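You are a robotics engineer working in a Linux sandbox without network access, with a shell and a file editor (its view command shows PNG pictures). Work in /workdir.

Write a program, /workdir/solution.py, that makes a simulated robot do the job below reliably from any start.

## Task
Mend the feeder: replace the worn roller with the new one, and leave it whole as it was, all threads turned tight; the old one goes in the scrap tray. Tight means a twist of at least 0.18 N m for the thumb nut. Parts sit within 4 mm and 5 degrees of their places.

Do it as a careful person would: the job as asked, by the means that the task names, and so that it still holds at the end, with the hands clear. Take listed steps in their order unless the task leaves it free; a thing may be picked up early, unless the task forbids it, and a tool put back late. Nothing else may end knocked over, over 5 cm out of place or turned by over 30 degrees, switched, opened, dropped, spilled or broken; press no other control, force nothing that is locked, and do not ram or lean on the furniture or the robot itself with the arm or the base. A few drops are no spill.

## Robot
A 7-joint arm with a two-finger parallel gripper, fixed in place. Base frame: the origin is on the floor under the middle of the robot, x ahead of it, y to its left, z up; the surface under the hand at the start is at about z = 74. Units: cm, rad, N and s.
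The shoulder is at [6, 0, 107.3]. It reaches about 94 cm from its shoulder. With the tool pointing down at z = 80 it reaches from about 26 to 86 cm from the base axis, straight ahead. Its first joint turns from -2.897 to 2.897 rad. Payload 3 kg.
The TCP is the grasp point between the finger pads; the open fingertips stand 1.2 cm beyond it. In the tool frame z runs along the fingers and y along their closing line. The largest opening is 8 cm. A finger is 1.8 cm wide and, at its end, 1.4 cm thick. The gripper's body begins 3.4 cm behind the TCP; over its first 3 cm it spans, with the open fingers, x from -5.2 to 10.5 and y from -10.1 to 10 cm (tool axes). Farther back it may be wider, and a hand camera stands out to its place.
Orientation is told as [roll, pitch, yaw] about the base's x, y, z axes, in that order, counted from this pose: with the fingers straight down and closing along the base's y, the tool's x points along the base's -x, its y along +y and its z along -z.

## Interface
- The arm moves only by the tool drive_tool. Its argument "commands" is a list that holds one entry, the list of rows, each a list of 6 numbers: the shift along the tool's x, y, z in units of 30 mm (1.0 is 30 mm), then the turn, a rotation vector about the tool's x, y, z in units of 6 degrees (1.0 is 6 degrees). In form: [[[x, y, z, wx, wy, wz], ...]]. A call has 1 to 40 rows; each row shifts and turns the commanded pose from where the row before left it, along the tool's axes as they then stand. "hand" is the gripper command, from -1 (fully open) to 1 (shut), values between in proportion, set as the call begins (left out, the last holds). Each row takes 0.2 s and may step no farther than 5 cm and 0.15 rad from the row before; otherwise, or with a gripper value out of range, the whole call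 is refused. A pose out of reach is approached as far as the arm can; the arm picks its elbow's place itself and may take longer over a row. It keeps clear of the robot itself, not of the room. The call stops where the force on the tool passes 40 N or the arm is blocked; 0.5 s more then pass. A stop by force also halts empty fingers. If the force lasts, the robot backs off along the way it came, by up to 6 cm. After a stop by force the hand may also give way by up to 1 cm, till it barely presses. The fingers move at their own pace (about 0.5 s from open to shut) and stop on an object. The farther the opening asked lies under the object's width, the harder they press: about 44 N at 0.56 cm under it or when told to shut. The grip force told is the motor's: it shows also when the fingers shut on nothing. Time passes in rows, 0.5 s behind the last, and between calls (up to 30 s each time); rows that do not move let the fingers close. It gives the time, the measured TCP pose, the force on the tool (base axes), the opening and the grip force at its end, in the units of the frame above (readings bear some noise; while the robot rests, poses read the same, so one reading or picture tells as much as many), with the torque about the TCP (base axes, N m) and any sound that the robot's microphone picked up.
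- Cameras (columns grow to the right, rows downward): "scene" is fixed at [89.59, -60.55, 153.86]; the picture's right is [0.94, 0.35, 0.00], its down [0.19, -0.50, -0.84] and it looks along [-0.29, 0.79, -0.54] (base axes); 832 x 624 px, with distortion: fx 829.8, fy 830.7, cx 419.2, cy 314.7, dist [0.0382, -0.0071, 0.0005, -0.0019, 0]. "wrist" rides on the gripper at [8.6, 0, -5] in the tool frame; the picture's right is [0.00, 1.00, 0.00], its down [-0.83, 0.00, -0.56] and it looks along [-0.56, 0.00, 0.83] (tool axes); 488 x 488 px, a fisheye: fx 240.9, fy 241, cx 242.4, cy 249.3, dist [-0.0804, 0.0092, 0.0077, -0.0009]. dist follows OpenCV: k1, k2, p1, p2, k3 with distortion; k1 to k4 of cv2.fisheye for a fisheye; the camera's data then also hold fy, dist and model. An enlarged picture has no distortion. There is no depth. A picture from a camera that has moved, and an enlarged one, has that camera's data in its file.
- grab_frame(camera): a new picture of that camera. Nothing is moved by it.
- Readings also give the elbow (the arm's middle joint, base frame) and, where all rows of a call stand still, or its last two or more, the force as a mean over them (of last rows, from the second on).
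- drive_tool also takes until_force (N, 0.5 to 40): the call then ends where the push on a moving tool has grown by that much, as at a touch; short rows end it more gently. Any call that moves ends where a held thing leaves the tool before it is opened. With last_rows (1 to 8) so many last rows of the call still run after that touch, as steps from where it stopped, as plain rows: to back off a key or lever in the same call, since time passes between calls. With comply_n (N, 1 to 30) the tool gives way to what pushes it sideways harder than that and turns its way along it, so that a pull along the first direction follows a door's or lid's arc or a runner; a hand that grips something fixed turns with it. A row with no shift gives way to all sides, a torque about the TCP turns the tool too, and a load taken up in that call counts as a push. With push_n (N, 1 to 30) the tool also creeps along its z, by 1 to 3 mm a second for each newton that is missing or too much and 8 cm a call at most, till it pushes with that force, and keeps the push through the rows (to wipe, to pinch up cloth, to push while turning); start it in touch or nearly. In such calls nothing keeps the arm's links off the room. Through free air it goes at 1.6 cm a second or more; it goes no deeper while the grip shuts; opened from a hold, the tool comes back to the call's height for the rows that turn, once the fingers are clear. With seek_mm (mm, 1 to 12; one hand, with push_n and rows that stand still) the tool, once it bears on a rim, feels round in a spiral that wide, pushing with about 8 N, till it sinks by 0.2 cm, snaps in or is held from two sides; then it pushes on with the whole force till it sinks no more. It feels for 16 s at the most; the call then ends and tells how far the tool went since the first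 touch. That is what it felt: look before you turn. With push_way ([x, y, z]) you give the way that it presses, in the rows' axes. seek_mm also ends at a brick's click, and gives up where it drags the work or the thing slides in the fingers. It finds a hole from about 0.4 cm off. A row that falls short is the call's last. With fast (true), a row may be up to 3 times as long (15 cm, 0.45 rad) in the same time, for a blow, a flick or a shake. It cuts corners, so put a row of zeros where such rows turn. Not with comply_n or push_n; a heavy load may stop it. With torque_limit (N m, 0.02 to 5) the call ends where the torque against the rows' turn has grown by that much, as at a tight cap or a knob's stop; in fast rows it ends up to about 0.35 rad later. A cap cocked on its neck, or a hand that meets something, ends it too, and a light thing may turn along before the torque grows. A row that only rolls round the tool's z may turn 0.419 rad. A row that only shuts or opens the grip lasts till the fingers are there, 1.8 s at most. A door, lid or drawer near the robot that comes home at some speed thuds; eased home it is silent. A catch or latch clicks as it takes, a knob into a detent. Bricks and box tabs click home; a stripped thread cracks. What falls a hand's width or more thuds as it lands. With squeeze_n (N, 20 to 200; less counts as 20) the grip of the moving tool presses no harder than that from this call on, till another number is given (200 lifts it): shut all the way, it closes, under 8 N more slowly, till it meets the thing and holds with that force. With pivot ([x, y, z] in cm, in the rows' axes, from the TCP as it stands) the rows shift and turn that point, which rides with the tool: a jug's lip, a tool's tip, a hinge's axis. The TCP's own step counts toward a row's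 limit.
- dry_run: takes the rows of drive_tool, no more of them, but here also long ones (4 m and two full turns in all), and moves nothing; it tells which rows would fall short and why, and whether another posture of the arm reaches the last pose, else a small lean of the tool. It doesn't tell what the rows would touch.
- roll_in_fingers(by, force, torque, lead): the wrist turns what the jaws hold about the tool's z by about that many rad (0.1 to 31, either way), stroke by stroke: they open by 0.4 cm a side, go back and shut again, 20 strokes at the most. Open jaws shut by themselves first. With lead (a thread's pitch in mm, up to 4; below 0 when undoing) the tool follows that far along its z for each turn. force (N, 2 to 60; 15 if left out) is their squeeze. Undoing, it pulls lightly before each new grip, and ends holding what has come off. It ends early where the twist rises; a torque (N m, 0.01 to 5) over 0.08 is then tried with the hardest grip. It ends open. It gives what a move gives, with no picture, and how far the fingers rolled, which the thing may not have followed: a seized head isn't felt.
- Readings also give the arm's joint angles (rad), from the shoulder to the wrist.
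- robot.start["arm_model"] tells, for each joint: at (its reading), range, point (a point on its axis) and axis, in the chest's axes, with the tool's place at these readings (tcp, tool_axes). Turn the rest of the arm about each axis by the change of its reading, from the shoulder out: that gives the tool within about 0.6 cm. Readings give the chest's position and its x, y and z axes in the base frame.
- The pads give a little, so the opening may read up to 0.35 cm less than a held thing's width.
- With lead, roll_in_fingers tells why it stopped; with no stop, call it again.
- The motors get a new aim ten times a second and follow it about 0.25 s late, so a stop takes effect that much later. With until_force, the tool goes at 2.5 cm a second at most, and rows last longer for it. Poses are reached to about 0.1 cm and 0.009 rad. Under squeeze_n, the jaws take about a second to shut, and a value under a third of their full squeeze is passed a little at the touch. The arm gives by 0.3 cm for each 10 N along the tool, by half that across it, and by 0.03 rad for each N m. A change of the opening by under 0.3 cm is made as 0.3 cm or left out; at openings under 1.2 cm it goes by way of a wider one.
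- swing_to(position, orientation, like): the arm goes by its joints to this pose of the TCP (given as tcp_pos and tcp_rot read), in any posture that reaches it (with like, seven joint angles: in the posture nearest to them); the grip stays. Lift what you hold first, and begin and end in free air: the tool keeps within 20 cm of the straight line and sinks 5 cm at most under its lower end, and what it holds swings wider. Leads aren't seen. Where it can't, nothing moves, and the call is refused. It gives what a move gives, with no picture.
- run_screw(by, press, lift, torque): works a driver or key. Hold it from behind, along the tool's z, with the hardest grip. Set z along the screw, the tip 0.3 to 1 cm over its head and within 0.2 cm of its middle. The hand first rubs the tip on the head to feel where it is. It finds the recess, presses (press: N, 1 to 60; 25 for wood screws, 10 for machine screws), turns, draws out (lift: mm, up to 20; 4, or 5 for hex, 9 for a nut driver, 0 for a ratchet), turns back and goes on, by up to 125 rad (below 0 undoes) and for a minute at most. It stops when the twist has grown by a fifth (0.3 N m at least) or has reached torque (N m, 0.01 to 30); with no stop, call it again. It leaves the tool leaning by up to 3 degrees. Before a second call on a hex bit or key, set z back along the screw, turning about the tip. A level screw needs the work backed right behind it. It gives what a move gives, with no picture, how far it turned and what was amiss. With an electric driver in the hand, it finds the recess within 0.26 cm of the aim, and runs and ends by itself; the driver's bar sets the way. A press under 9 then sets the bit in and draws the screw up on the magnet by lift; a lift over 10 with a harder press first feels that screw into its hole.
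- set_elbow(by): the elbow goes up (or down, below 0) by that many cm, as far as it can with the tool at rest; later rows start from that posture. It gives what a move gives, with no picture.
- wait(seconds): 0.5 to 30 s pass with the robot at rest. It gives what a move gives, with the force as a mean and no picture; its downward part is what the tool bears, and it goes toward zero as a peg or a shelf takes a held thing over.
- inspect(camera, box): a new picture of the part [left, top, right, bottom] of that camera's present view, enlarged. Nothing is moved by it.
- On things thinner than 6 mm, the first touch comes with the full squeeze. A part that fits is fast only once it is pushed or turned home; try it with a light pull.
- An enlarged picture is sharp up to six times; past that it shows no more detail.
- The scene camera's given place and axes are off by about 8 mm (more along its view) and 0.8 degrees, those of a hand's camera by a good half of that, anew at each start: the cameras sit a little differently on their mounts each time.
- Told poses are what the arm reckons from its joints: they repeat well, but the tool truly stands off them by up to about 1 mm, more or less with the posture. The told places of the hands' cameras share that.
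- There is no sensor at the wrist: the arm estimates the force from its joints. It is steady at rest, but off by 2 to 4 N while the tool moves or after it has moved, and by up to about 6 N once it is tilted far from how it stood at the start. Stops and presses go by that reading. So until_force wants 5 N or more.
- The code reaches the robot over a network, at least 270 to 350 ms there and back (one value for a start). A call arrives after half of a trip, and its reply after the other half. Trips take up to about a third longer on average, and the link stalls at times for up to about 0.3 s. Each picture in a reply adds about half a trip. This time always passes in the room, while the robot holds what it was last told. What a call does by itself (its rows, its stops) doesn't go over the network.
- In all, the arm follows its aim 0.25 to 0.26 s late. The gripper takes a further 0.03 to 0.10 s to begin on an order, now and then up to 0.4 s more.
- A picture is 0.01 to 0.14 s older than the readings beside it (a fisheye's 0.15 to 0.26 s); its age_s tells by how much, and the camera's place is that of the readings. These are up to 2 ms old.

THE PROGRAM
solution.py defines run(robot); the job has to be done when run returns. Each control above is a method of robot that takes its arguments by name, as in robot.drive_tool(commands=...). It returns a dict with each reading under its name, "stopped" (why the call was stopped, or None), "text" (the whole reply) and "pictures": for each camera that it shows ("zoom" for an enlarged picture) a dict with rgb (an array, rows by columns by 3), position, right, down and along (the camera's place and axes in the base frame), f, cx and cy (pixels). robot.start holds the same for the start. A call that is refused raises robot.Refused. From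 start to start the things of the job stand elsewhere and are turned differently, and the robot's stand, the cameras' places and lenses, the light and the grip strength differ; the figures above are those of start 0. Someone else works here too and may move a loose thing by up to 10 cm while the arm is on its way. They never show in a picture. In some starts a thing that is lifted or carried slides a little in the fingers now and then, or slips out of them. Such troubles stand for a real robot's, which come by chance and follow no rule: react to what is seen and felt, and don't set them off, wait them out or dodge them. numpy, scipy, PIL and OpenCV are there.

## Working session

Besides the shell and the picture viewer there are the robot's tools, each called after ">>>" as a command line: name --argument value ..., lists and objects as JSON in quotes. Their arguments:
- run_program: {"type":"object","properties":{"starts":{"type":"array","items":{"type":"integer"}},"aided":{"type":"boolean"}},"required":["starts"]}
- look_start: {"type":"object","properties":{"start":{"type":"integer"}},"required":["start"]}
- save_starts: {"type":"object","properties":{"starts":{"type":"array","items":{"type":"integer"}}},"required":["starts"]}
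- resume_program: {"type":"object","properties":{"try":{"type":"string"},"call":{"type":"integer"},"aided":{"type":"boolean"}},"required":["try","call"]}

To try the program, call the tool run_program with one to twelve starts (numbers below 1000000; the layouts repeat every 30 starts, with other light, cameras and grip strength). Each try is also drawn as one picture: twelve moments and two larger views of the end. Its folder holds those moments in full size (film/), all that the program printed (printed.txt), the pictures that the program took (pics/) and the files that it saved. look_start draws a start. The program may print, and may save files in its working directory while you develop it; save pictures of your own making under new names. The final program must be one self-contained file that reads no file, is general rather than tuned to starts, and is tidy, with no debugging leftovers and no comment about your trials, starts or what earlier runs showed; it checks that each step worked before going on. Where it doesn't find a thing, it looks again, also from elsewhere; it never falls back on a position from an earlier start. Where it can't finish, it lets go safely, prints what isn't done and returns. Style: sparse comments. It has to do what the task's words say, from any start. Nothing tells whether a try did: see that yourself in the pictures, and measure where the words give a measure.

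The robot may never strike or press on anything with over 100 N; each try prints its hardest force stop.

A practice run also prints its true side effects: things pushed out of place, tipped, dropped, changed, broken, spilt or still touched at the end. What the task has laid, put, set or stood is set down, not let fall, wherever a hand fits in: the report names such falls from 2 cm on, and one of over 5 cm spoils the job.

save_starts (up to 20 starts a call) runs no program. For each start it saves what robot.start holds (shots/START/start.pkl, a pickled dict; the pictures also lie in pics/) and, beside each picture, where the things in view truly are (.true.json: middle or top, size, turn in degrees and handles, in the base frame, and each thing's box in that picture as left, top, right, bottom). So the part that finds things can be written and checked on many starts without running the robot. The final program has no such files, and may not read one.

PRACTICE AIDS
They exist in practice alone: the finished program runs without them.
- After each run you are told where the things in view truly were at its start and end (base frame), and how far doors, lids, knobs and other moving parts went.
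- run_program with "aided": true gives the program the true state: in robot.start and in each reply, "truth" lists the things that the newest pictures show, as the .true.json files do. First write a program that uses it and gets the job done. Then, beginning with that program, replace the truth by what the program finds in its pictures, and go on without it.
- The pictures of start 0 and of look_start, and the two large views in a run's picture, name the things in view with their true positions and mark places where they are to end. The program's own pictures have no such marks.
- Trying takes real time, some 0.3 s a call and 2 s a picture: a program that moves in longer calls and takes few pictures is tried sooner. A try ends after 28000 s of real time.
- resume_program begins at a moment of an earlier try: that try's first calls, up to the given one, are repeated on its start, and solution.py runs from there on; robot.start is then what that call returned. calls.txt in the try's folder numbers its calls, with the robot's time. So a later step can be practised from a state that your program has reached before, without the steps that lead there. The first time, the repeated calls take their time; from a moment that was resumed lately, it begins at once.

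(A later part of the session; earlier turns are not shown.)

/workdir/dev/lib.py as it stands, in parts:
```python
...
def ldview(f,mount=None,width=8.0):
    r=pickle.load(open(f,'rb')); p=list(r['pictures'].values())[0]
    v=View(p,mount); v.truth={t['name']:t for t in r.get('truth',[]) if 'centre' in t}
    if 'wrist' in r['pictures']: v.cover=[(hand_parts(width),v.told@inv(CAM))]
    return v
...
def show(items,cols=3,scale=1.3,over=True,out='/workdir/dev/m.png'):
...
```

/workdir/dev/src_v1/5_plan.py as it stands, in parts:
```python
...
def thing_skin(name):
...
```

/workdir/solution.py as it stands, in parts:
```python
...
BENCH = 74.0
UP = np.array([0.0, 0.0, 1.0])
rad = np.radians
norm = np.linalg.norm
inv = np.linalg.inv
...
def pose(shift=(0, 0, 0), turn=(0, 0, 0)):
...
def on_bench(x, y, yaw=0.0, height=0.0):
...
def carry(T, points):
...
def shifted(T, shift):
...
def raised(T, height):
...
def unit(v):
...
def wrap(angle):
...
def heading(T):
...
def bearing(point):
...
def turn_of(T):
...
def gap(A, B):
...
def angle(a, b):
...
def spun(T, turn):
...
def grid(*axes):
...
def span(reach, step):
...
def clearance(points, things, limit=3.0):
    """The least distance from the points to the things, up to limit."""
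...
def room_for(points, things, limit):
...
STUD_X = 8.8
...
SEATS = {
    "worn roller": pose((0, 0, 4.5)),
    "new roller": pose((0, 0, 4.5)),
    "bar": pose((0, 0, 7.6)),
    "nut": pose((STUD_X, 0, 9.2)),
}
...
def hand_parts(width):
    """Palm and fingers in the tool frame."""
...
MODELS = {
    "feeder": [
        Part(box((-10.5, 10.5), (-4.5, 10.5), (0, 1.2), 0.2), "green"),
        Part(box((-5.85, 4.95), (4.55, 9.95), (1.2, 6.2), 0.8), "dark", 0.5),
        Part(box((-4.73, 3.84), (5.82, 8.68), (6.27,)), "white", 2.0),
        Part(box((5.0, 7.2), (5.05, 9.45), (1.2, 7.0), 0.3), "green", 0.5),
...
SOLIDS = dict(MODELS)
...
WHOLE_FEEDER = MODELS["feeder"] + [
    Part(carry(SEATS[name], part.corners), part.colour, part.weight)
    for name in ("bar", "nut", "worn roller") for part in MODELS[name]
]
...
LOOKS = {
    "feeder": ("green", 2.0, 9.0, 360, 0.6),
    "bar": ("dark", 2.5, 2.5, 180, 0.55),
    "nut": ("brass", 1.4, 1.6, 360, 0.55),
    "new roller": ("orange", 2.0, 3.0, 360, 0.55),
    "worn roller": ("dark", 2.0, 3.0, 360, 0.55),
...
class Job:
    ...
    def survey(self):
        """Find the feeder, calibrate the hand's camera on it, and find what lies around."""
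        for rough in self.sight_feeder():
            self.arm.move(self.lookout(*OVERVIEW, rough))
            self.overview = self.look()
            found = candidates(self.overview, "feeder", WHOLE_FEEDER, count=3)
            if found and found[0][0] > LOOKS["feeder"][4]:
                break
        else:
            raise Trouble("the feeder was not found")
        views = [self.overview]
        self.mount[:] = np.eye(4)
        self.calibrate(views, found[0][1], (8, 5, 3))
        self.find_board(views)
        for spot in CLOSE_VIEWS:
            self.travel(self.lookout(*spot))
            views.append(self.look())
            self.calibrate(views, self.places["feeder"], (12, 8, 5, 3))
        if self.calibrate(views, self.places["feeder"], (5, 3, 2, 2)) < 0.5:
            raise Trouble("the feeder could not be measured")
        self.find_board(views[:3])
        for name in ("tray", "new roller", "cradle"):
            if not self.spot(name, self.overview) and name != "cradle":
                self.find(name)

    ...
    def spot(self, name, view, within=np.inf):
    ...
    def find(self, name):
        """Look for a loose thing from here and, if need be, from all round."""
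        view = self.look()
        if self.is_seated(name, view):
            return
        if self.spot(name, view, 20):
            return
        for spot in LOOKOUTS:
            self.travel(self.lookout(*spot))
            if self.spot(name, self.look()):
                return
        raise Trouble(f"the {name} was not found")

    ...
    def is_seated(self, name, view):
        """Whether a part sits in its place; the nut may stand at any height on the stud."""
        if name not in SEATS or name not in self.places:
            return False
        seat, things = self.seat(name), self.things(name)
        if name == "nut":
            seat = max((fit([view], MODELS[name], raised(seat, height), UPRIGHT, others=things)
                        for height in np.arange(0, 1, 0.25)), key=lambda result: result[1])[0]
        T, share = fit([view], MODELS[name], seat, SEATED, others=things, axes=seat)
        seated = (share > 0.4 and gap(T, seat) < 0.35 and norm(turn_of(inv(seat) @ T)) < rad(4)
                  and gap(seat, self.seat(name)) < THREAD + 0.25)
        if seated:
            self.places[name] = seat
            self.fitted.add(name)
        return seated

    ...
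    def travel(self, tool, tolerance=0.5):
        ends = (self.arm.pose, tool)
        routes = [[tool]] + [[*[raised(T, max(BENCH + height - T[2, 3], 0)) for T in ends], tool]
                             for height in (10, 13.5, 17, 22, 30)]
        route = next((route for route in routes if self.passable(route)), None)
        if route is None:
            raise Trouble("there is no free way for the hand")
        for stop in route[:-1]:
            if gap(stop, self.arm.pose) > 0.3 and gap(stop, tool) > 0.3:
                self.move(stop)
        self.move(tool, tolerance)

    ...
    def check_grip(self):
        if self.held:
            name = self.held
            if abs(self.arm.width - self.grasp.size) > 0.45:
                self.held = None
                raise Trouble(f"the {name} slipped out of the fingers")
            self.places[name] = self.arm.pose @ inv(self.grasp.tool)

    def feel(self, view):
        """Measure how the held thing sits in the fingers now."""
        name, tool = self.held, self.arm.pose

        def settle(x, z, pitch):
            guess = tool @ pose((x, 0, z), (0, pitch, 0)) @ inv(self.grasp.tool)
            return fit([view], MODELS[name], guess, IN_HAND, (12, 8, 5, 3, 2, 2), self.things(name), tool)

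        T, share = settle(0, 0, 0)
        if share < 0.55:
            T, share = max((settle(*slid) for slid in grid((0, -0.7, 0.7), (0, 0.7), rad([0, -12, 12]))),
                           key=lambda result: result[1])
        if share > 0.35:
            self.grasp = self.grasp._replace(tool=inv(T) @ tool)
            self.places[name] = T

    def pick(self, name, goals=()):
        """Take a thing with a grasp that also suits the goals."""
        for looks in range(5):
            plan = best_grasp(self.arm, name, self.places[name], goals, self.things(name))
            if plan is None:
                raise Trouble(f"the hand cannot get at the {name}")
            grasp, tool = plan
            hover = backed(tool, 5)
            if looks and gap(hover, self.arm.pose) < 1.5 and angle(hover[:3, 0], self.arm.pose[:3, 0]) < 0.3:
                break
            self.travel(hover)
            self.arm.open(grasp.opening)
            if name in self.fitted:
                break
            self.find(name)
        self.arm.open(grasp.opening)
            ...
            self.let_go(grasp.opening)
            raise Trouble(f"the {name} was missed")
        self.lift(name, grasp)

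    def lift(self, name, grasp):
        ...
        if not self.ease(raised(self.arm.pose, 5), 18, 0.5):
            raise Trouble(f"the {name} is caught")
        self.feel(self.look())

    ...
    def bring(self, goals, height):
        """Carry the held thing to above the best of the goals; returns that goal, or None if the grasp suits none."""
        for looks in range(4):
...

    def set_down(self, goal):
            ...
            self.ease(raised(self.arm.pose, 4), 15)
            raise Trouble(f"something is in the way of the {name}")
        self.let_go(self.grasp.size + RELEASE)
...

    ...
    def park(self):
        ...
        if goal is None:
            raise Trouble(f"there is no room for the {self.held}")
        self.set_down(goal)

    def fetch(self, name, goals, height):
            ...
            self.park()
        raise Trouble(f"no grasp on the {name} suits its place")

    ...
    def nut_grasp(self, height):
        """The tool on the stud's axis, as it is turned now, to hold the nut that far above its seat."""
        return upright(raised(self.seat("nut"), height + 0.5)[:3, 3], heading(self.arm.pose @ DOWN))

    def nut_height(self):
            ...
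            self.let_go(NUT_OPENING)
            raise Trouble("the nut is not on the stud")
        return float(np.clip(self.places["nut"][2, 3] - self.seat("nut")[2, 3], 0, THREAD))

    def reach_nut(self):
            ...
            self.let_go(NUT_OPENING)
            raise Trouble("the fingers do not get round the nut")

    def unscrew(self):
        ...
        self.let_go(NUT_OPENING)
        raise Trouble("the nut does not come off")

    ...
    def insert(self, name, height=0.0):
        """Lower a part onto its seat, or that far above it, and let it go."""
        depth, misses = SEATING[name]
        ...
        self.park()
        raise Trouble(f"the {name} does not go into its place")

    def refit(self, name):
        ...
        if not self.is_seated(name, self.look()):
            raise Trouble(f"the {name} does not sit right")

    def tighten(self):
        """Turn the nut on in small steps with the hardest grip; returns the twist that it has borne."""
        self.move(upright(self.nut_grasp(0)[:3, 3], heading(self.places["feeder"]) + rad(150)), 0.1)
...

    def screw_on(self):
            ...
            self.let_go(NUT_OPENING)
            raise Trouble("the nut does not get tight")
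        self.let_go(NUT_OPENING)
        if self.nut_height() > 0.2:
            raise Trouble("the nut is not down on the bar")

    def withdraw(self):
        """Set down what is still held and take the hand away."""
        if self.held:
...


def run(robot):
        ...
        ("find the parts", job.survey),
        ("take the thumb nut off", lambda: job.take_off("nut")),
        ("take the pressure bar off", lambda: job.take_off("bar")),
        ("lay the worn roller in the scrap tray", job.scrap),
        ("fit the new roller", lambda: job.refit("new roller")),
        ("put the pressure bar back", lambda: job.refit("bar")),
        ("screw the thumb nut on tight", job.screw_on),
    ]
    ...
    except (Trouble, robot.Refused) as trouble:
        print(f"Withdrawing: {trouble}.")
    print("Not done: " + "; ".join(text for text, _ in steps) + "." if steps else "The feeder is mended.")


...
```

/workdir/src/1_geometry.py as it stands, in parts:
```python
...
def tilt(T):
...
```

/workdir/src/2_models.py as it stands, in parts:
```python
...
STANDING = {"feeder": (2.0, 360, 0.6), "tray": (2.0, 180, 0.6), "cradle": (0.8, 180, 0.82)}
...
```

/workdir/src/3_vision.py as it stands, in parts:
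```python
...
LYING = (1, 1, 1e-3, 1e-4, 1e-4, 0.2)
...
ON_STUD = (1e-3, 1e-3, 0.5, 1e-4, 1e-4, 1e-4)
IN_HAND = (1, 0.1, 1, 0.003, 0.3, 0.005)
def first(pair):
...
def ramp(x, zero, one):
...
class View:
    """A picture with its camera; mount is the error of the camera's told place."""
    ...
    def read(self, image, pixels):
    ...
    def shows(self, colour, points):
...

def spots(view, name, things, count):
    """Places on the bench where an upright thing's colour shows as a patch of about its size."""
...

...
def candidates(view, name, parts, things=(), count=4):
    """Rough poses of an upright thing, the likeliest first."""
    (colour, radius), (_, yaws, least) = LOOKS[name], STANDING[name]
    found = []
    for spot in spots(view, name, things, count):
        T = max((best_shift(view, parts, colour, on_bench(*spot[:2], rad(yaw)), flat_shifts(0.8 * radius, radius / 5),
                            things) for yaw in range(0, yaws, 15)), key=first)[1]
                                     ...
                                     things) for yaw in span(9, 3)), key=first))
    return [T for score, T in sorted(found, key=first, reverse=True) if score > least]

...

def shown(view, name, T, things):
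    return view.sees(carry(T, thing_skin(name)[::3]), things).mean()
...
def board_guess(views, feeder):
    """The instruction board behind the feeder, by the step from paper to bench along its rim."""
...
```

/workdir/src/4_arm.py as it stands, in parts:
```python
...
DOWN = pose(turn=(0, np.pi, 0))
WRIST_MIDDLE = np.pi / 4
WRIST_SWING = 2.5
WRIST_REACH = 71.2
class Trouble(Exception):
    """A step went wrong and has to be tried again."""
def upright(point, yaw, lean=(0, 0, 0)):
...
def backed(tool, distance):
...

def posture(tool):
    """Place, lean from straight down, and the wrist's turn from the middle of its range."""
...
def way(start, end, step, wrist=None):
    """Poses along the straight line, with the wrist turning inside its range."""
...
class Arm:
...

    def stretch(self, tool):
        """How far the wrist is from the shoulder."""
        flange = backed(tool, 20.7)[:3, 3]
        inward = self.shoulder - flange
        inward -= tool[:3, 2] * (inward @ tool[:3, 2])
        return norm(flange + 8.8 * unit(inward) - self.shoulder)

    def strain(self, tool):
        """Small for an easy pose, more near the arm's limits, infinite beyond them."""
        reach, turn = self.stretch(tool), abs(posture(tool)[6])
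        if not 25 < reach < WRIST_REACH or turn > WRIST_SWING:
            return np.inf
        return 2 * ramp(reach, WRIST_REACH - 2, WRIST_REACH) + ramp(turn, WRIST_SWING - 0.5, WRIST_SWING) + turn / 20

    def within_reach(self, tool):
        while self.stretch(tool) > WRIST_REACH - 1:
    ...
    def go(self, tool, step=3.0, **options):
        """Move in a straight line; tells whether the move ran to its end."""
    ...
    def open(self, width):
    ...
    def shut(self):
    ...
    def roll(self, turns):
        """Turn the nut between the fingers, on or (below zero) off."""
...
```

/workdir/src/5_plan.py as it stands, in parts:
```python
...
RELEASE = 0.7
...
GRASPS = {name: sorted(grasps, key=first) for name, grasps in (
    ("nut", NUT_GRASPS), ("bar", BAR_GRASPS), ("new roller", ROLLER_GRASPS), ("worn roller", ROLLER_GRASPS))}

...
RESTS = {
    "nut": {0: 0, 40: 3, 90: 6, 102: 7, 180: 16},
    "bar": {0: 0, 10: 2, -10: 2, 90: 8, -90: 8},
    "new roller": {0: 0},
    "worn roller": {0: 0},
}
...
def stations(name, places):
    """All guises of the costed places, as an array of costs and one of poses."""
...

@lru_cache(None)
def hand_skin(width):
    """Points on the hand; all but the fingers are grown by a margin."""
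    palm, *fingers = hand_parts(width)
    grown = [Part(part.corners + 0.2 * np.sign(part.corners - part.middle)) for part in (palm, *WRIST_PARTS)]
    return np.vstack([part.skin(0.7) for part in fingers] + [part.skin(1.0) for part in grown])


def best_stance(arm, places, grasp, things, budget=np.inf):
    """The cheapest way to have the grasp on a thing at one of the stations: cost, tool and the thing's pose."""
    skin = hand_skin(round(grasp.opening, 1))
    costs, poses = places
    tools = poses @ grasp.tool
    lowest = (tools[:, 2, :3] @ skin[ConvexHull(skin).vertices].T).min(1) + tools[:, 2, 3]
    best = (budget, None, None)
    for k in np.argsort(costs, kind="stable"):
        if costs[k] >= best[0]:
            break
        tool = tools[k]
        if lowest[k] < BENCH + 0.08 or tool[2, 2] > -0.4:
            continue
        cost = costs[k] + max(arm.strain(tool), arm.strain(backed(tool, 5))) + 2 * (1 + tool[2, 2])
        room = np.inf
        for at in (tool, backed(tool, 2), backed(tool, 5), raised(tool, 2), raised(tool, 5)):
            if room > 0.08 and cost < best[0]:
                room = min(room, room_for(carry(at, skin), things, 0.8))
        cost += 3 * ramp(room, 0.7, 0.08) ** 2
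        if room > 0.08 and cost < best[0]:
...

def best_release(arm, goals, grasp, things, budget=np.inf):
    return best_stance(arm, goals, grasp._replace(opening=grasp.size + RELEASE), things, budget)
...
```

```bash
cd /workdir; python3 - <<'EOF'
p='src/3_vision.py'; s=open(p).read()
s=s.replace('''    """Rough poses of an upright thing, the likeliest first."""
    (colour, radius), (_, yaws, least) = LOOKS[name], STANDING[name]''','''    """Rough poses of an upright thing, the likeliest first."""
    (colour, radius), yaws = LOOKS[name], STANDING[name][1]''')
s=s.replace("reverse=True) if score > least]","reverse=True) if score > 0.6]")
s=s.replace('''def shown(view''','''def spot(view, name, things):
    """The pose of an upright thing, or None."""
    for guess in candidates(view, name, MODELS[name], things)[:2]:
        T, share = fit([view], MODELS[name], guess, LYING, others=things)
        if share > 0.25 and resemblance(view, name, T, things) > STANDING[name][2]:
            return T
    return None


def shown(view''')
s=s.replace("def spots(view","def patches(view").replace("for spot in spots(view","for patch in patches(view").replace("on_bench(*spot[:2]","on_bench(*patch[:2]")
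open(p,'w').write(s)

p='src/4_arm.py'; s=open(p).read()
a=s.index("def posture"); b=s.index("def way")
s=s[:a]+'''def wrist_turn(tool):
    """The wrist's turn from the middle of its range; tool may be a stack of poses."""
    x, z, at = tool[..., :3, 0], tool[..., :3, 2], tool[..., :3, 3]
    level = x + (z - UP) * x[..., 2:] / (1.000001 - z[..., 2:])
    return wrap(np.arctan2(-level[..., 1], -level[..., 0]) - np.arctan2(at[..., 1], at[..., 0]) - WRIST_MIDDLE)


def posture(tool):
    """Place, lean from straight down, and the wrist's turn."""
    return np.r_[tool[:3, 3], unit(np.cross(-UP, tool[:3, 2])) * angle(-UP, tool[:3, 2]), wrist_turn(tool)]


'''+s[b:]
a=s.index("    def stretch"); b=s.index("    def within_reach")
s=s[:a]+'''    def stretch(self, tool):
        """How far the wrist is from the shoulder."""
        flange = backed(tool, 20.7)[..., :3, 3] - self.shoulder
        along = (flange * tool[..., :3, 2]).sum(-1)
        return np.hypot(along, np.sqrt((flange ** 2).sum(-1) - along ** 2) - 8.8)

    def strain(self, tool):
        """Small for an easy pose, more near the arm's limits, infinite beyond them."""
        reach, turn, fall = self.stretch(tool), abs(wrist_turn(tool)), -tool[..., 2, 2]
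        strain = (2 * ramp(reach, WRIST_REACH - 2, WRIST_REACH) + ramp(turn, WRIST_SWING - 0.5, WRIST_SWING)
                  + turn / 20 + 2 * (1 - fall))
        return np.where((reach > 25) & (reach < WRIST_REACH) & (turn < WRIST_SWING) & (fall > 0.4), strain, np.inf)

'''+s[b:]
open(p,'w').write(s)

p='src/5_plan.py'; s=open(p).read()
a=s.index("def best_stance"); b=s.index("def best_release")
s=s[:a]+'''@lru_cache(None)
def hand_hull(width):
    return hand_skin(width)[ConvexHull(hand_skin(width)).vertices]


def best_stance(arm, places, grasp, things, budget=np.inf):
    """The cheapest way to have the grasp on a thing at one of the stations: cost, tool and the thing's pose."""
    width = round(grasp.opening, 1)
    costs, poses = places
    tools = poses @ grasp.tool
    lowest = (tools[:, 2, :3] @ hand_hull(width).T).min(1) + tools[:, 2, 3] - BENCH
    costs = costs + np.maximum(arm.strain(tools), arm.strain(backed(tools, 5)))
    bounds = costs + crowding(lowest)
    best = (budget, None, None)
    for k in np.argsort(bounds):
        if bounds[k] >= best[0]:
            break
        tool, room = tools[k], lowest[k]
        for at in (tool, backed(tool, 2), backed(tool, 5), raised(tool, 2), raised(tool, 5)):
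            if costs[k] + crowding(room) < best[0]:
                room = min(room, clearance(carry(at, hand_skin(width)), things, 0.8))
        if costs[k] + crowding(room) < best[0]:
            best = (costs[k] + crowding(room), tool, poses[k])
    return best


'''+s[b:]
s=s.replace('''def best_stance''','''def crowding(room):
    return np.where(room > 0.08, 3 * ramp(room, 0.7, 0.08) ** 2, np.inf)


def best_stance''')
open(p,'w').write(s)
EOF
cat > src/6_job.py <<'EOF'
# ---------------------------------------------------------------- the job

PITCH = 0.125
THREAD = 0.78
TIGHT = 0.25
NUT_OPENING = 4.8

# Where the hand looks from, in the feeder's frame: x, y, height and yaw in degrees.
OVERVIEW = (-4, -5, 37, 90)
OVER_NUT = (STUD_X, 0, 13, 135)
CLOSE_VIEWS = [(0, 1, 20, 90), (-8, 0, 19, 35), (0, 0, 17, 180), (STUD_X, 0, 14, 225), (STUD_X, 0, 14, 45), OVER_NUT]
LOOKOUTS = [OVERVIEW, (14, -5, 30, 130), (-18, -5, 30, 60), (0, -22, 30, 90), (28, 0, 28, 170), (-30, 0, 28, 20)]

# For each seat: how far the part sinks once it is lined up, and the shifts and turns to try if it lands on an edge.
RING = [(0.18 * k * np.cos(a), 0.18 * k * np.sin(a), 0) for k in (1, 2) for a in rad(np.arange(0, 360, 60 / k))]
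SEATING = {
    "new roller": (4.4, [(0, 0, 0), (0.25, 0, 0), (-0.25, 0, 0), (0, 0.3, 0), (0, -0.3, 0)]),
    "bar": (2.6, [(0, 0, 0), (0, 0, 0.02), (0, 0, -0.02), *RING[:6]]),
    "nut": (0.5, [(0, 0, 0), *RING]),
}


class Job:
    def __init__(self, robot):
        self.robot = robot
        self.arm = Arm(robot)
        self.mount = np.eye(4)
        self.places = {}
        self.lost = {}
        self.shunned = []
        self.overview = None
        self.held = None
        self.grasp = None

    # ---- what is known

    def things(self, *without):
        return [(SOLIDS[name], T) for name, T in self.places.items() if name not in without]

    def seat(self, name):
        return self.places["feeder"] @ SEATS[name]

    def lose(self, name):
        self.lost[name] = self.places.pop(name)

    def in_seat(self, name):
        """Whether a part sits in its place; the nut may stand at any height on the stud."""
        if name == self.held or name not in SEATS:
            return False
        off = inv(self.seat(name)) @ self.places[name]
        aligned = {"nut": off[2, 2], "bar": min(abs(off[0, 0]), off[2, 2])}.get(name, off[0, 0]) > 0.99
        return aligned and norm(off[:2, 3]) < 0.6 and -0.35 < off[2, 3] < 0.35 + THREAD * (name == "nut")

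    def on_feeder(self, name):
        points = carry(self.places[name], thing_skin(name))
        return clearance(points, [(SOLIDS["feeder"], self.places["feeder"])]) < 0.4 or points[:, 2].min() > BENCH + 5

    def in_tray(self, name):
        points = carry(inv(self.places["tray"]) @ self.places[name], thing_skin(name))
        return name != self.held and (np.abs(points) < (8.6, 5.6, 5.2)).all()

    # ---- seeing

    def look(self):
        picture = self.robot.grab_frame(camera="wrist")["pictures"]["wrist"]
        return View(picture, self.mount, [(hand_parts(round(self.arm.width, 1)), self.arm.pose)])

    def lookout(self, x, y, height, yaw, feeder=None):
        feeder = self.places["feeder"] if feeder is None else feeder
        return self.arm.within_reach(upright(carry(feeder, (x, y, height)), heading(feeder) + rad(yaw)))

    def look_from(self, lookout):
        self.travel(self.lookout(*lookout))
        return self.look()

    def look_around(self, point):
        views = []
        for turn in np.array([2.1, 0.7, -0.7, -2.1]) * np.copysign(1, self.arm.wrist):
            for height in (11, 14, 18, 24):
                tool = upright(point + UP * height, bearing(point) + WRIST_MIDDLE + turn) @ pose((3, 0, 0))
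                tool = self.arm.within_reach(tool)
                if self.room(tool) > 2:
                    self.travel(tool)
                    views.append(self.look())
                    break
        return views

    def sight_feeder(self):
        """Rough poses of the feeder from the scene camera or, failing that, from the hand's."""
        for turn in (None, None, 0, 45, 90, -45):
            if turn is None:
                view = View(self.robot.grab_frame(camera="scene")["pictures"]["scene"])
            else:
                self.arm.move(upright(carry(pose(turn=UP * rad(turn)), (50, 0, BENCH + 40)), rad(turn)))
                view = self.look()
            yield from candidates(view, "feeder", WHOLE_FEEDER, count=5)[:2]

    def survey(self):
        """Find the feeder, calibrate the hand's camera on it, and find what lies around."""
        self.places, self.lost = {}, {}
        for rough in self.sight_feeder():
            self.arm.move(self.lookout(*OVERVIEW, rough))
            self.overview = self.look()
            found = candidates(self.overview, "feeder", WHOLE_FEEDER, count=3)
            if found:
                break
        else:
            raise Trouble("the feeder was not found")
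        views = [self.overview]
        self.mount[:] = np.eye(4)
        self.calibrate(views, found[0], (8, 5, 3))
        self.find_board(views)
        for lookout in CLOSE_VIEWS:
            views.append(self.look_from(lookout))
            self.calibrate(views, self.places["feeder"], (12, 8, 5, 3))
        if self.calibrate(views, self.places["feeder"], (5, 3, 2, 2)) < 0.5:
            raise Trouble("the feeder could not be measured")
        self.find_board(views[:3])
        self.lost = dict.fromkeys(("tray", "cradle", "new roller"))

    def calibrate(self, views, guess, reaches):
        self.places["feeder"], share = fit(views, WHOLE_FEEDER, guess, LYING, reaches, calibrate=True)
        for name in ("nut", "bar", "worn roller"):
            self.places[name] = self.seat(name)
        return share

    def find_board(self, views):
        score, guess = board_guess(views[:1], self.places["feeder"])
        if score > 0.25:
            self.places["board"] = fit(views, MODELS["board"], guess, LYING, others=self.things("board"))[0]

    def check(self, name, view, least=0.4):
        """Refine a thing's pose, or count it as lost if at least that much of it should show and it doesn't."""
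        known, things = self.places[name], self.things(name)
        if shown(view, name, known, things) >= least:
            T, share = fit([view], MODELS[name], known, LYING, others=things)
            if share < 0.35 or resemblance(view, name, T, things) < 0.55:
                self.lose(name)
            elif not self.in_seat(name) or gap(T, known) > 0.6:
                self.places[name] = T

    def search(self, name):
        """Find a lost thing, from high up and then, for a part, from all sides close by."""
        views, visited = [], []
        for lookout in LOOKOUTS:
            views.append(self.look_from(lookout))
            if name in STANDING:
                T = spot(views[-1], name, self.things())
            else:
                T = self.examine(name, views, visited) if len(views) >= 3 else None
            if T is not None:
                last = self.lost.pop(name)
                if name == "bar" and T[:3, 0] @ last[:3, 0] < 0:
                    T = T @ pose(turn=UP * np.pi)
                self.places[name] = T
                return True
        return False

    def examine(self, name, views, visited):
        for point in suspects(views, name, self.places["feeder"], self.things(), 3):
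            if all(norm(point - other) > 2 for other in visited):
                visited.append(point)
                seated = [raised(self.seat(name), THREAD * (name == "nut"))] * (norm(point - self.seat(name)[:3, 3]) < 4)
                T = locate(self.look_around(point), name, point, self.things(), seated)
                if T is not None:
                    return T
        return None

    def find_lost(self):
        for name in list(self.lost):
            if self.search(name):
                continue
            if name != "cradle":
                raise Trouble(f"the {name} was not found")
            del self.lost[name]

    def find(self, name):
        self.check(name, self.look())
        self.find_lost()

    def take_stock(self):
        """Look over the bench, find what has moved, and clear the feeder of what has fallen on it."""
        if self.held:
            return
        self.overview = self.look_from(OVERVIEW)
        for name in list(self.places):
            if name not in ("feeder", "board") and not self.in_seat(name):
                self.check(name, self.overview, 0.7)
        self.find_lost()
        for name in ("nut", "bar"):
            if not self.in_seat(name) and self.on_feeder(name) and self.plan(name):
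                self.pick(name)
                self.park()

    # ---- moving

    def room(self, tool):
        skin = hand_skin(round(self.arm.width, 1))
        if self.held:
            skin = np.vstack([skin, carry(inv(self.grasp.tool), thing_skin(self.held))])
        return room_for(carry(tool, skin), self.things(self.held), 2.5)

    def passable(self, route):
        stops = [self.arm.pose, *route]
        for a, b in zip(stops, stops[1:]):
            step = unit(b[:3, 3] - a[:3, 3])
            straight = gap(a, b) < 1 or max(abs(step[2]), abs(step @ a[:3, 2])) > 0.98
            needed = 1.0
            if straight and norm(turn_of(inv(a) @ b)) < 0.1:
                needed = min(needed, self.room(a) - 0.3, self.room(b) - 0.3)
            path = way(a, b, 1.5, self.arm.wrist if a is stops[0] else None)
            if any(self.arm.stretch(tool) > WRIST_REACH + 0.3 or self.room(tool) < needed for tool in path):
                return False
        return True

    def route(self, tool):
        """The stops of the shortest free way, or None."""
        line = way(self.arm.pose, tool, 2.0, self.arm.wrist)
        start, middle = self.arm.pose, line[len(line) // 2]
        routes = [[tool]]
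        for height, stops in product((5, 8, 10, 12, 14, 17, 22, 30), ((start, tool), (start, middle), (middle, tool))):
            stops = [raised(T, max(BENCH + height - T[2, 3], 0)) for T in stops]
            routes.append([T for T in stops if gap(T, start) > 0.3 and gap(T, tool) > 0.3] + [tool])
        routes.sort(key=lambda route: sum(gap(a, b) + 1 for a, b in zip([start, *route], route)))
        return next((route for route in routes if self.passable(route)), None)

    def travel(self, tool, tolerance=0.5):
        route = self.route(tool)
        if route is None:
            self.ease(raised(self.arm.pose, 5), 12)
            route = self.route(tool)
        if route is None:
            raise Trouble("there is no free way for the hand")
        for stop in route[:-1]:
            self.move(stop)
        self.move(tool, tolerance)

    def move(self, tool, tolerance=0.5):
        try:
            self.arm.move(tool, 2.5 if self.held else 4.0, tolerance)
        finally:
            self.check_grip()

    def ease(self, tool, force=8.0, step=0.4):
        reached = self.arm.ease(tool, force, step)
        self.check_grip()
        return reached

    # ---- holding

    def check_grip(self):
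        name = self.held
        if name:
            self.places[name] = self.arm.pose @ inv(self.grasp.tool)
            if abs(self.arm.width - self.grasp.size) > 0.45:
                self.lose(name)
                self.let_go(self.grasp.size + RELEASE)
                raise Trouble(f"the {name} slipped out of the fingers")

    def feel(self):
        """Measure how the held thing sits in the fingers now."""
        name, tool, view = self.held, self.arm.pose, self.look()

        def settle(x, z, pitch):
            guess = tool @ pose((x, 0, z), (0, pitch, 0)) @ inv(self.grasp.tool)
            return fit([view], MODELS[name], guess, IN_HAND, (12, 8, 5, 3, 2, 2), self.things(name), tool)

        T, share = settle(0, 0, 0)
        if share < 0.55:
            slides = grid((0, -0.7, 0.7), (0, -0.4, 0.4, 0.9), rad([0, -12, 12]))
            T, share = max((settle(*slide) for slide in slides), key=lambda result: result[1])
        if share > 0.35:
            self.grasp = self.grasp._replace(tool=inv(T) @ tool)
            self.places[name] = T

    def plan(self, name, goals=()):
        detours = [(cost + 8, T) for cost, T in self.free_places(name)]
        return best_grasp(self.arm, name, self.places[name], [*goals, *detours], self.things(name))

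    def pick(self, name, goals=()):
        """Take a thing with a grasp that also suits one of the goals, or else a free place on the bench."""
        for looks in range(5):
            plan = self.plan(name, goals)
            if plan is None:
                self.lose(name)
                raise Trouble(f"the hand cannot get at the {name}")
            grasp, tool = plan
            hover = backed(tool, 5)
            if looks and gap(hover, self.arm.pose) < 1.5 and norm(turn_of(inv(hover) @ self.arm.pose)) < 0.3:
                break
            self.arm.open(grasp.opening)
            self.travel(hover)
            if self.in_seat(name):
                break
            self.find(name)
        self.arm.open(grasp.opening)
        self.travel(hover, 0.12)
        self.ease(tool)
        if gap(self.arm.pose, tool) < 0.35:
            self.arm.shut()
        if abs(self.arm.width - grasp.size) > 0.3:
            self.let_go(grasp.opening)
            self.lose(name)
            raise Trouble(f"the {name} was missed")
        self.lift(name, grasp)

    def lift(self, name, grasp):
        self.held, self.grasp = name, grasp
        here = self.arm.pose
        ways_out = [out(here, height) for out in (raised, backed) for height in np.arange(1.0, 8.0, 0.5)]
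        clear = next((T for T in ways_out if self.room(T) > 1.2 and self.passable([T])), raised(here, 6))
        if not self.ease(clear, 18, 0.5):
            self.ease(here)
            self.let_go(grasp.opening)
            self.lose(name)
            raise Trouble(f"the {name} is caught")
        self.feel()

    def let_go(self, opening):
        self.arm.open(opening)
        self.held = None
        self.ease(backed(self.arm.pose, 5), 12, 0.5)

    def bring(self, goals, height):
        """Carry the held thing to above the best of the goals; returns that goal, or None if the grasp suits none."""
        goals = stations(self.held, goals)
        for looks in range(4):
            _, tool, goal = best_release(self.arm, goals, self.grasp, self.things(self.held))
            if tool is None:
                return None
            if looks and gap(raised(tool, height), self.arm.pose) < 1.5:
                break
            self.travel(raised(tool, height))
            self.feel()
        return goal

    def set_down(self, goal):
        name = self.held
        self.travel(raised(goal @ self.grasp.tool, 1.5), 0.2)
        self.ease(raised(goal @ self.grasp.tool, -0.6), 7, 0.3)
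        if self.places[name][2, 3] > goal[2, 3] + 0.6:
            self.shunned.append(goal[:3, 3])
            self.ease(raised(self.arm.pose, 4), 15)
            raise Trouble(f"something is in the way of the {name}")
        self.let_go(self.grasp.size + RELEASE)
        self.places[name] = goal
        if "roller" not in name and tilt(goal) > 0.05:
            self.lose(name)
        else:
            self.check(name, self.look())
        self.find_lost()

    def free_places(self, name):
        """Costed poses for a part on bare stretches of the bench in front of the feeder."""
        feeder, skin, view = self.places["feeder"], thing_skin(name), self.overview
        spaces = []
        for x, y, yaw in grid(span(24, 3), np.arange(-25.0, -8.0, 2.0), [0] if name == "nut" else rad([0, 60, -60])):
            T = feeder @ pose((x, y, -skin[:, 2].min()), UP * yaw)
            points = carry(T, skin[::5])
            room = min([clearance(points, self.things(name), 6.0), *[norm(T[:3, 3] - p) - 5 for p in self.shunned]])
            bare = np.nan_to_num(view.shows("bench", points * (1, 1, 0) + UP * BENCH)).mean()
            if room > 2.0:
                cost = gap(T, self.seat(name)) / 15 + 3 * ramp(room, 6, 2) + 4 * ramp(bare, 0.9, 0.5) + abs(yaw)
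                spaces.append((cost, yaw, T))
        spaces.sort(key=first)
        places = []
        for lean, extra in RESTS[name].items():
            rest = pose(turn=(rad(lean), 0, 0))
            rest = raised(rest, skin[:, 2].min() - carry(rest, skin)[:, 2].min())
            turns = ([0] if lean == 0 else range(0, 360, 30)) if name == "nut" else (0, 180)
            chosen = [space for yaw in {s[1] for s in spaces} for space in [s for s in spaces if s[1] == yaw][:6]]
            places += [(cost + extra + 4 * height, raised(spun(T @ rest, rad(turn)), height))
                       for cost, _, T in chosen for turn in turns for height in (0, 0.5, 1)]
        return places

    def park(self):
        goal = self.bring(self.free_places(self.held), 3)
        if goal is None:
            raise Trouble(f"there is no room for the {self.held}")
        self.set_down(goal)

    def fetch(self, name, goals, height):
        """Get a part to above one of its goals, with fresh grasps by way of the bench where needed."""
        for _ in range(5):
            if self.held != name:
                self.pick(name, goals)
            goal = self.bring(goals, height)
            if goal is not None:
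                return goal
            self.park()
        raise Trouble(f"no grasp on the {name} suits its place")

    # ---- the nut

    def nut_grasp(self, height):
        """The tool on the stud's axis, as it is turned now, to hold the nut that far above its seat."""
        return upright(raised(self.seat("nut"), height + 0.5)[:3, 3], heading(self.arm.pose @ DOWN))

    def nut_height(self):
        view, seat = self.look(), self.seat("nut")
        self.places["nut"] = max((fit([view], MODELS["nut"], raised(seat, height), ON_STUD, others=self.things("nut"))
                                  for height in np.arange(0, 1, 0.25)), key=lambda result: result[1])[0]
        self.check("nut", view, 0.0)
        if "nut" in self.lost or not self.in_seat("nut"):
            self.let_go(NUT_OPENING)
            raise Trouble("the nut is not on the stud")
        return float(np.clip(self.places["nut"][2, 3] - seat[2, 3], 0, THREAD))

    def reach_nut(self):
        self.arm.open(NUT_OPENING)
        self.travel(self.lookout(*OVER_NUT), 0.12)
        if not self.ease(self.nut_grasp(self.nut_height())):
            self.let_go(NUT_OPENING)
            raise Trouble("the fingers do not get round the nut")

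    def unscrew(self):
        self.reach_nut()
        for _ in range(10):
            height = self.nut_height()
            self.move(self.nut_grasp(height), 0.15)
            if height > THREAD - 0.15:
                self.arm.shut()
                if self.arm.ease(raised(self.arm.pose, 0.8), 10, 0.2):
                    return self.lift("nut", GRASPS["nut"][0])
                self.arm.open(NUT_OPENING)
                self.move(self.nut_grasp(height), 0.15)
            self.arm.roll(-np.clip((THREAD - height) / PITCH, 0.5, 2))
            if self.arm.width < NUT_OPENING - 1:
                return self.lift("nut", GRASPS["nut"][0])
        self.let_go(NUT_OPENING)
        raise Trouble("the nut does not come off")

    def tighten(self):
        """Turn the nut on in small steps with the hardest grip; returns the twist that it has borne."""
        self.move(upright(self.nut_grasp(0)[:3, 3], heading(self.places["feeder"]) + rad(150)), 0.1)
        self.arm.rest()
        slack = self.arm.twist
        self.arm.shut()
        for _ in range(40):
            self.arm.go(self.arm.aim @ pose(turn=UP * 0.03))
            self.arm.rest()
            if self.arm.twist - slack > TIGHT + 0.05:
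                break
        strained = self.arm.twist
        self.arm.open(NUT_OPENING)
        return strained - self.arm.twist

    # ---- the steps

    def take_off(self, name):
        if self.in_seat(name):
            self.unscrew() if name == "nut" else self.pick(name)
        if self.held:
            self.park()

    def scrap(self):
        name = "worn roller"
        if not self.in_tray(name):
            goals = [(norm((x, y)) / 2, self.places["tray"] @ pose((x, y, 2.4), UP * yaw) @ pose((-0.5, 0, 0)))
                     for x in (0, -1, 1) for y in (0, -1, 1) for yaw in (0, np.pi)]
            self.set_down(self.fetch(name, goals, 4))
            self.take_stock()
        if not self.in_tray(name):
            raise Trouble("the worn roller is not in the tray")

    def refit(self, name, height=0.0):
        """Lower a part onto its seat, or that far above it, and let it go."""
        if self.in_seat(name):
            return
        depth, misses = SEATING[name]
        seat = raised(self.seat(name), height)
        goals = [(0.0, seat), (4.0, spun(seat, np.pi))] if name == "bar" else [(0.0, seat)]
        goal = self.fetch(name, goals, depth + 1.3)
        for x, y, turn in misses:
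            aim = shifted(spun(goal, turn), self.places["feeder"][:3, :3] @ (x, y, 0))
            self.move(raised(aim @ self.grasp.tool, depth + 0.4), 0.07)
            self.ease(raised(aim @ self.grasp.tool, -0.3), 10, 0.25)
            self.feel()
            if self.places[name][2, 3] < seat[2, 3] + 0.25:
                self.let_go(self.grasp.size + RELEASE)
                self.places[name] = goal
                self.find(name)
                if not self.in_seat(name):
                    raise Trouble(f"the {name} does not sit right")
                return
            self.ease(raised(self.arm.pose, seat[2, 3] + depth + 0.5 - self.places[name][2, 3]), 18)
        self.park()
        raise Trouble(f"the {name} does not go into its place")

    def screw_on(self):
        self.refit("nut", THREAD - 0.05)
        self.reach_nut()
        for _ in range(10):
            height = self.nut_height()
            self.move(self.nut_grasp(height), 0.15)
            if height < 0.15 and self.tighten() > TIGHT:
                break
            self.arm.roll(np.clip(height / PITCH, 0.5, 2))
        else:
            self.let_go(NUT_OPENING)
            raise Trouble("the nut does not get tight")
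        self.let_go(NUT_OPENING)
        if self.nut_height() > 0.2:
            raise Trouble("the nut is not down on the bar")

    def withdraw(self):
        """Set down what is still held and take the hand away."""
        try:
            if self.held:
                self.park()
        finally:
            if self.held:
                self.arm.ease(raised(self.arm.pose, BENCH - self.arm.pose[2, 3]))
                self.let_go(8.0)
            if "feeder" in self.places:
                self.travel(self.lookout(*OVERVIEW))


def run(robot):
    job = Job(robot)
    steps = [
        ("find the feeder", job.survey),
        ("take the thumb nut off", lambda: job.take_off("nut")),
        ("take the pressure bar off", lambda: job.take_off("bar")),
        ("lay the worn roller in the scrap tray", job.scrap),
        ("fit the new roller", lambda: job.refit("new roller")),
        ("put the pressure bar back", lambda: job.refit("bar")),
        ("screw the thumb nut on tight", job.screw_on),
    ]
    setbacks = 0
    while steps and setbacks < 6:
        text, step = steps[0]
        try:
            if step != job.survey:
                job.take_stock()
            step()
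            steps, setbacks = steps[1:], 0
        except (Trouble, robot.Refused) as trouble:
            print(f"Trying to {text}: {trouble}.")
            setbacks += 1
    try:
        job.withdraw()
    except (Trouble, robot.Refused) as trouble:
        print(f"Withdrawing: {trouble}.")
    print("Not done: " + "; ".join(text for text, _ in steps) + "." if steps else "The feeder is mended.")
EOF
cat > dev/debug.py <<'EOF'


# ==== DEBUG (dev only)
import pickle as _pk, time as _tm, traceback as _tb, builtins as _bi
_LOG=open('log.txt','w'); _J={}; _N=[0]; _TR={}
_DROPS=__DROPS__
np.set_printoptions(suppress=True,linewidth=220,precision=2)
def _log(*a):
    _LOG.write(' '.join(str(x) for x in a)+'\n'); _LOG.flush()
def _rel(T):
    if T is None: return 'None'
    F=_J['j'].places.get('feeder',np.eye(4)); E=inv(F)@T
    return f"{E[:3,3]} x{E[:3,0]} z{E[:3,2]}"
def _rt(T):
    F=_J['j'].places.get('feeder',np.eye(4)); p=posture(T)
    return f"{(inv(F)@T)[:3,3]} lean {np.degrees(norm(p[3:6])):.0f} w {p[6]:.2f}"
def _truth(n):
    t=_TR.get({'nut':'thumb nut','bar':'pressure bar','tray':'scrap tray','cradle':'roller cradle'}.get(n,n))
    if not t: return ''
    F=_J['j'].places['feeder']
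    return f"TRUE {carry(inv(F),t['centre'])} yaw {t['yaw']-np.degrees(heading(F)):.0f} tilt {t.get('tilt')} z {t.get('foot_top_z')}"
class _Rob:
    def __init__(s,r):
        s.r=r; s.start=r.start; s.Refused=r.Refused; s.n=0; s.drops=dict(_DROPS)
        s.rng=np.random.default_rng(int(r.start['pictures']['wrist']['rgb'].astype(int).sum()))
    def __getattr__(s,name):
        f=getattr(s.r,name)
        def g(**k):
            j=_J['j']
            if name=='drive_tool' and j.held and 'hand' not in k and s.drops.get(j.held,0)>0:
                rows=k['commands'][0]; L=np.cumsum([3*norm(x[:3]) for x in rows]); at=s.rng.exponential(s.drops['mean'])
                if at<L[-1]:
                    i=int(np.searchsorted(L,at)); s.drops[j.held]-=1
                    if i: g0=f(**{**k,'commands':[rows[:i]]}); s.n+=1
                    f(commands=[rows[i:i+2]],hand=float(max(1-(j.arm.width+1.0)/4,-1))); s.n+=1
                    _log('INJECT drop',j.held); k=dict(commands=[[[0.0]*6]*3],hand=1.0)
            s.n+=1; r=f(**k)
            for t in r.get('truth',[]):
                if 'centre' in t: _TR[t['name']]=t
            if name=='grab_frame':
                _N[0]=s.n
                _pk.dump(dict(pictures=r['pictures'],mount=j.mount.copy(),pose=j.arm.pose,width=j.arm.width,places=dict(j.places),held=j.held,grasp=None if j.grasp is None else tuple(j.grasp),truth=r.get('truth',[])),open(f'v{s.n:03d}.pkl','wb'))
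                _log(f'  #{s.n} pic',k['camera'])
            else:
                T=pose(r["tcp_pos"], Rotation.from_euler("xyz", r["tcp_rot"]).as_rotvec()) @ DOWN
                o={a:round(b,2) for a,b in k.items() if a in('hand','until_force','by')}
                extra=[l for l in r['text'].splitlines() if l.startswith(('sound','stops so','fingers rolled','heard'))]
                _log(f"  #{s.n} t{r['time_s']} {name[:5]} {len(k['commands'][0]) if 'commands' in k else ''} {o or ''} -> {_rt(T)} F{r['contact_force']} Mz {r['moment'][2]} w{r['gripper_width']} g{r['grasp_force']} {(r['stopped'] or '')[:60]} {extra or ''}")
            return r
        return g
def _wrap(cls,name,show=None):
    f=getattr(cls,name)
    def g(self,*a,**k):
        _log(f'{name}',*[x for x in a if isinstance(x,str)]) if show is None else None
        r=f(self,*a,**k)
        if show: _log(f'{name}',show(self,r,*a))
        return r
    setattr(cls,name,g)
for _n in 'survey pick park bring set_down unscrew take_off scrap refit screw_on withdraw lift let_go take_stock lose'.split(): _wrap(Job,_n)
_fit=fit; _LAST={}
def fit(*a,**k):
    r=_fit(*a,**k); _LAST['fit']=r; _LAST.setdefault('all',[]).append(round(float(r[1]),2)); return r
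def _shares():
    a=_LAST['all']; return f"{a[0]} best {max(a)} of {len(a)}"
_feel=Job.feel
def _f(s): _LAST['all']=[]; return _feel(s)
Job.feel=_f
_res=resemblance
def resemblance(view,name,T,things):
    r=_res(view,name,T,things); _LAST['res']=r; return r
_chk=Job.check
def _c(s,name,view,*a):
    _LAST['fit']=(None,-1); _LAST['res']=-1; sh=shown(view,name,s.places[name],s.things(name)); _chk(s,name,view,*a)
    _log(f"check {name} shown {sh:.2f} share {_LAST['fit'][1]:.2f} res {_LAST['res']:.2f} {_rel(_LAST['fit'][0])} {'LOST' if name in s.lost else ''} {_truth(name)}")
Job.check=_c
_sus=suspects
def suspects(views,name,F,*a):
    t=_tm.time(); r=_sus(views,name,F,*a); _log('suspects',name,str(carry(inv(F),r)).replace('\n',''),f'{_tm.time()-t:.1f}s',_truth(name)); return r
_loc=locate
def locate(views,name,point,*a):
    t=_tm.time(); _LAST['all']=[0]; r=_loc(views,name,point,*a); _log('locate',name,len(views),'views',_rel(r),_shares(),f'{_tm.time()-t:.1f}s',_truth(name)); return r
_wrap(Job,'calibrate',lambda s,r,*a:f"share {r:.2f} F {s.places['feeder'][:3,3]} {np.degrees(heading(s.places['feeder'])):.2f} mount {s.mount[:3,3]} {np.degrees(turn_of(s.mount))}")
_wrap(Job,'search',lambda s,r,n,*a:f"{n} {r} {_rel(s.places[n]) if r else ''} {_truth(n)}")
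_wrap(Job,'feel',lambda s,r,*a:f"{s.held} share {_shares()} tool-in-thing {s.grasp.tool[:3,3]} z{s.grasp.tool[:3,2]} at {_rel(s.places[s.held])}")
_wrap(Job,'tighten',lambda s,r,*a:f"{r:.2f}")
_wrap(Job,'nut_height',lambda s,r,*a:f"{r:.2f}")
_bg=best_grasp
def best_grasp(arm,name,*a):
    t=_tm.time(); r=_bg(arm,name,*a)
    _log('plan',name,None if r is None else f"cost {r[0].cost:.1f} at {r[0].tool[:3,3]} z {r[0].tool[:3,2]} open {r[0].opening:.1f} tool {_rt(r[1])}",f'{_tm.time()-t:.1f}s'); return r
_init=Job.__init__
def _i(s,r): _J['j']=s; _init(s,r)
Job.__init__=_i
def print(*a): _bi.print(*a); _log('PRINT',*a)
_run=run
def run(robot):
    try: _run(_Rob(robot))
    except Exception: _log(_tb.format_exc()); raise
EOF
cat > build.sh <<'EOF'
#!/bin/sh
cd /workdir
if [ "$1" = final ]; then cat src/*.py > solution.py; else D="$1"; [ -z "$D" ] && D="{}"; cat src/*.py dev/debug.py | sed "s/__DROPS__/$D/" > solution.py; fi
python3 -m pyflakes solution.py 2>/dev/null || python3 -m py_compile solution.py
EOF
./build.sh; python3 - <<'EOF'
exec(open('/workdir/dev/lib.py').read())
T=upright((50,20,80),0.7,(0.3,-0.4,0)); print(wrist_turn(T), wrap(0.7-bearing((50,20))-WRIST_MIDDLE), posture(T))
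class A(Arm):
    def __init__(s): s.shoulder=np.array([6,0,107.3])
a=A(); fl=backed(T,20.7)[:3,3]; i=a.shoulder-fl; i-=T[:3,2]*(i@T[:3,2]); print(a.stretch(T), norm(fl+8.8*unit(i)-a.shoulder), a.strain(np.array([T,T])))
print([ (k,len(v)) for k,v in GRASPS.items()], GRASPS['nut'][0])
EOF
```

```text
-0.46590453683394983 -0.465904540509813 [50.         20.         80.          0.3        -0.4         0.         -0.46590454]
33.575586131400655 33.57558613140084 [0.2681301 0.2681301]
[('nut', 108), ('bar', 190), ('new roller', 422), ('worn roller', 422)] Grasp(cost=0.0, tool=array([[ 1. ,  0. ,  0. ,  0. ],
       [ 0. , -1. , -0. ,  0. ],
       [ 0. ,  0. , -1. ,  0.5],
       [ 0. ,  0. ,  0. ,  1. ]]), size=3.1, opening=5.5)
```

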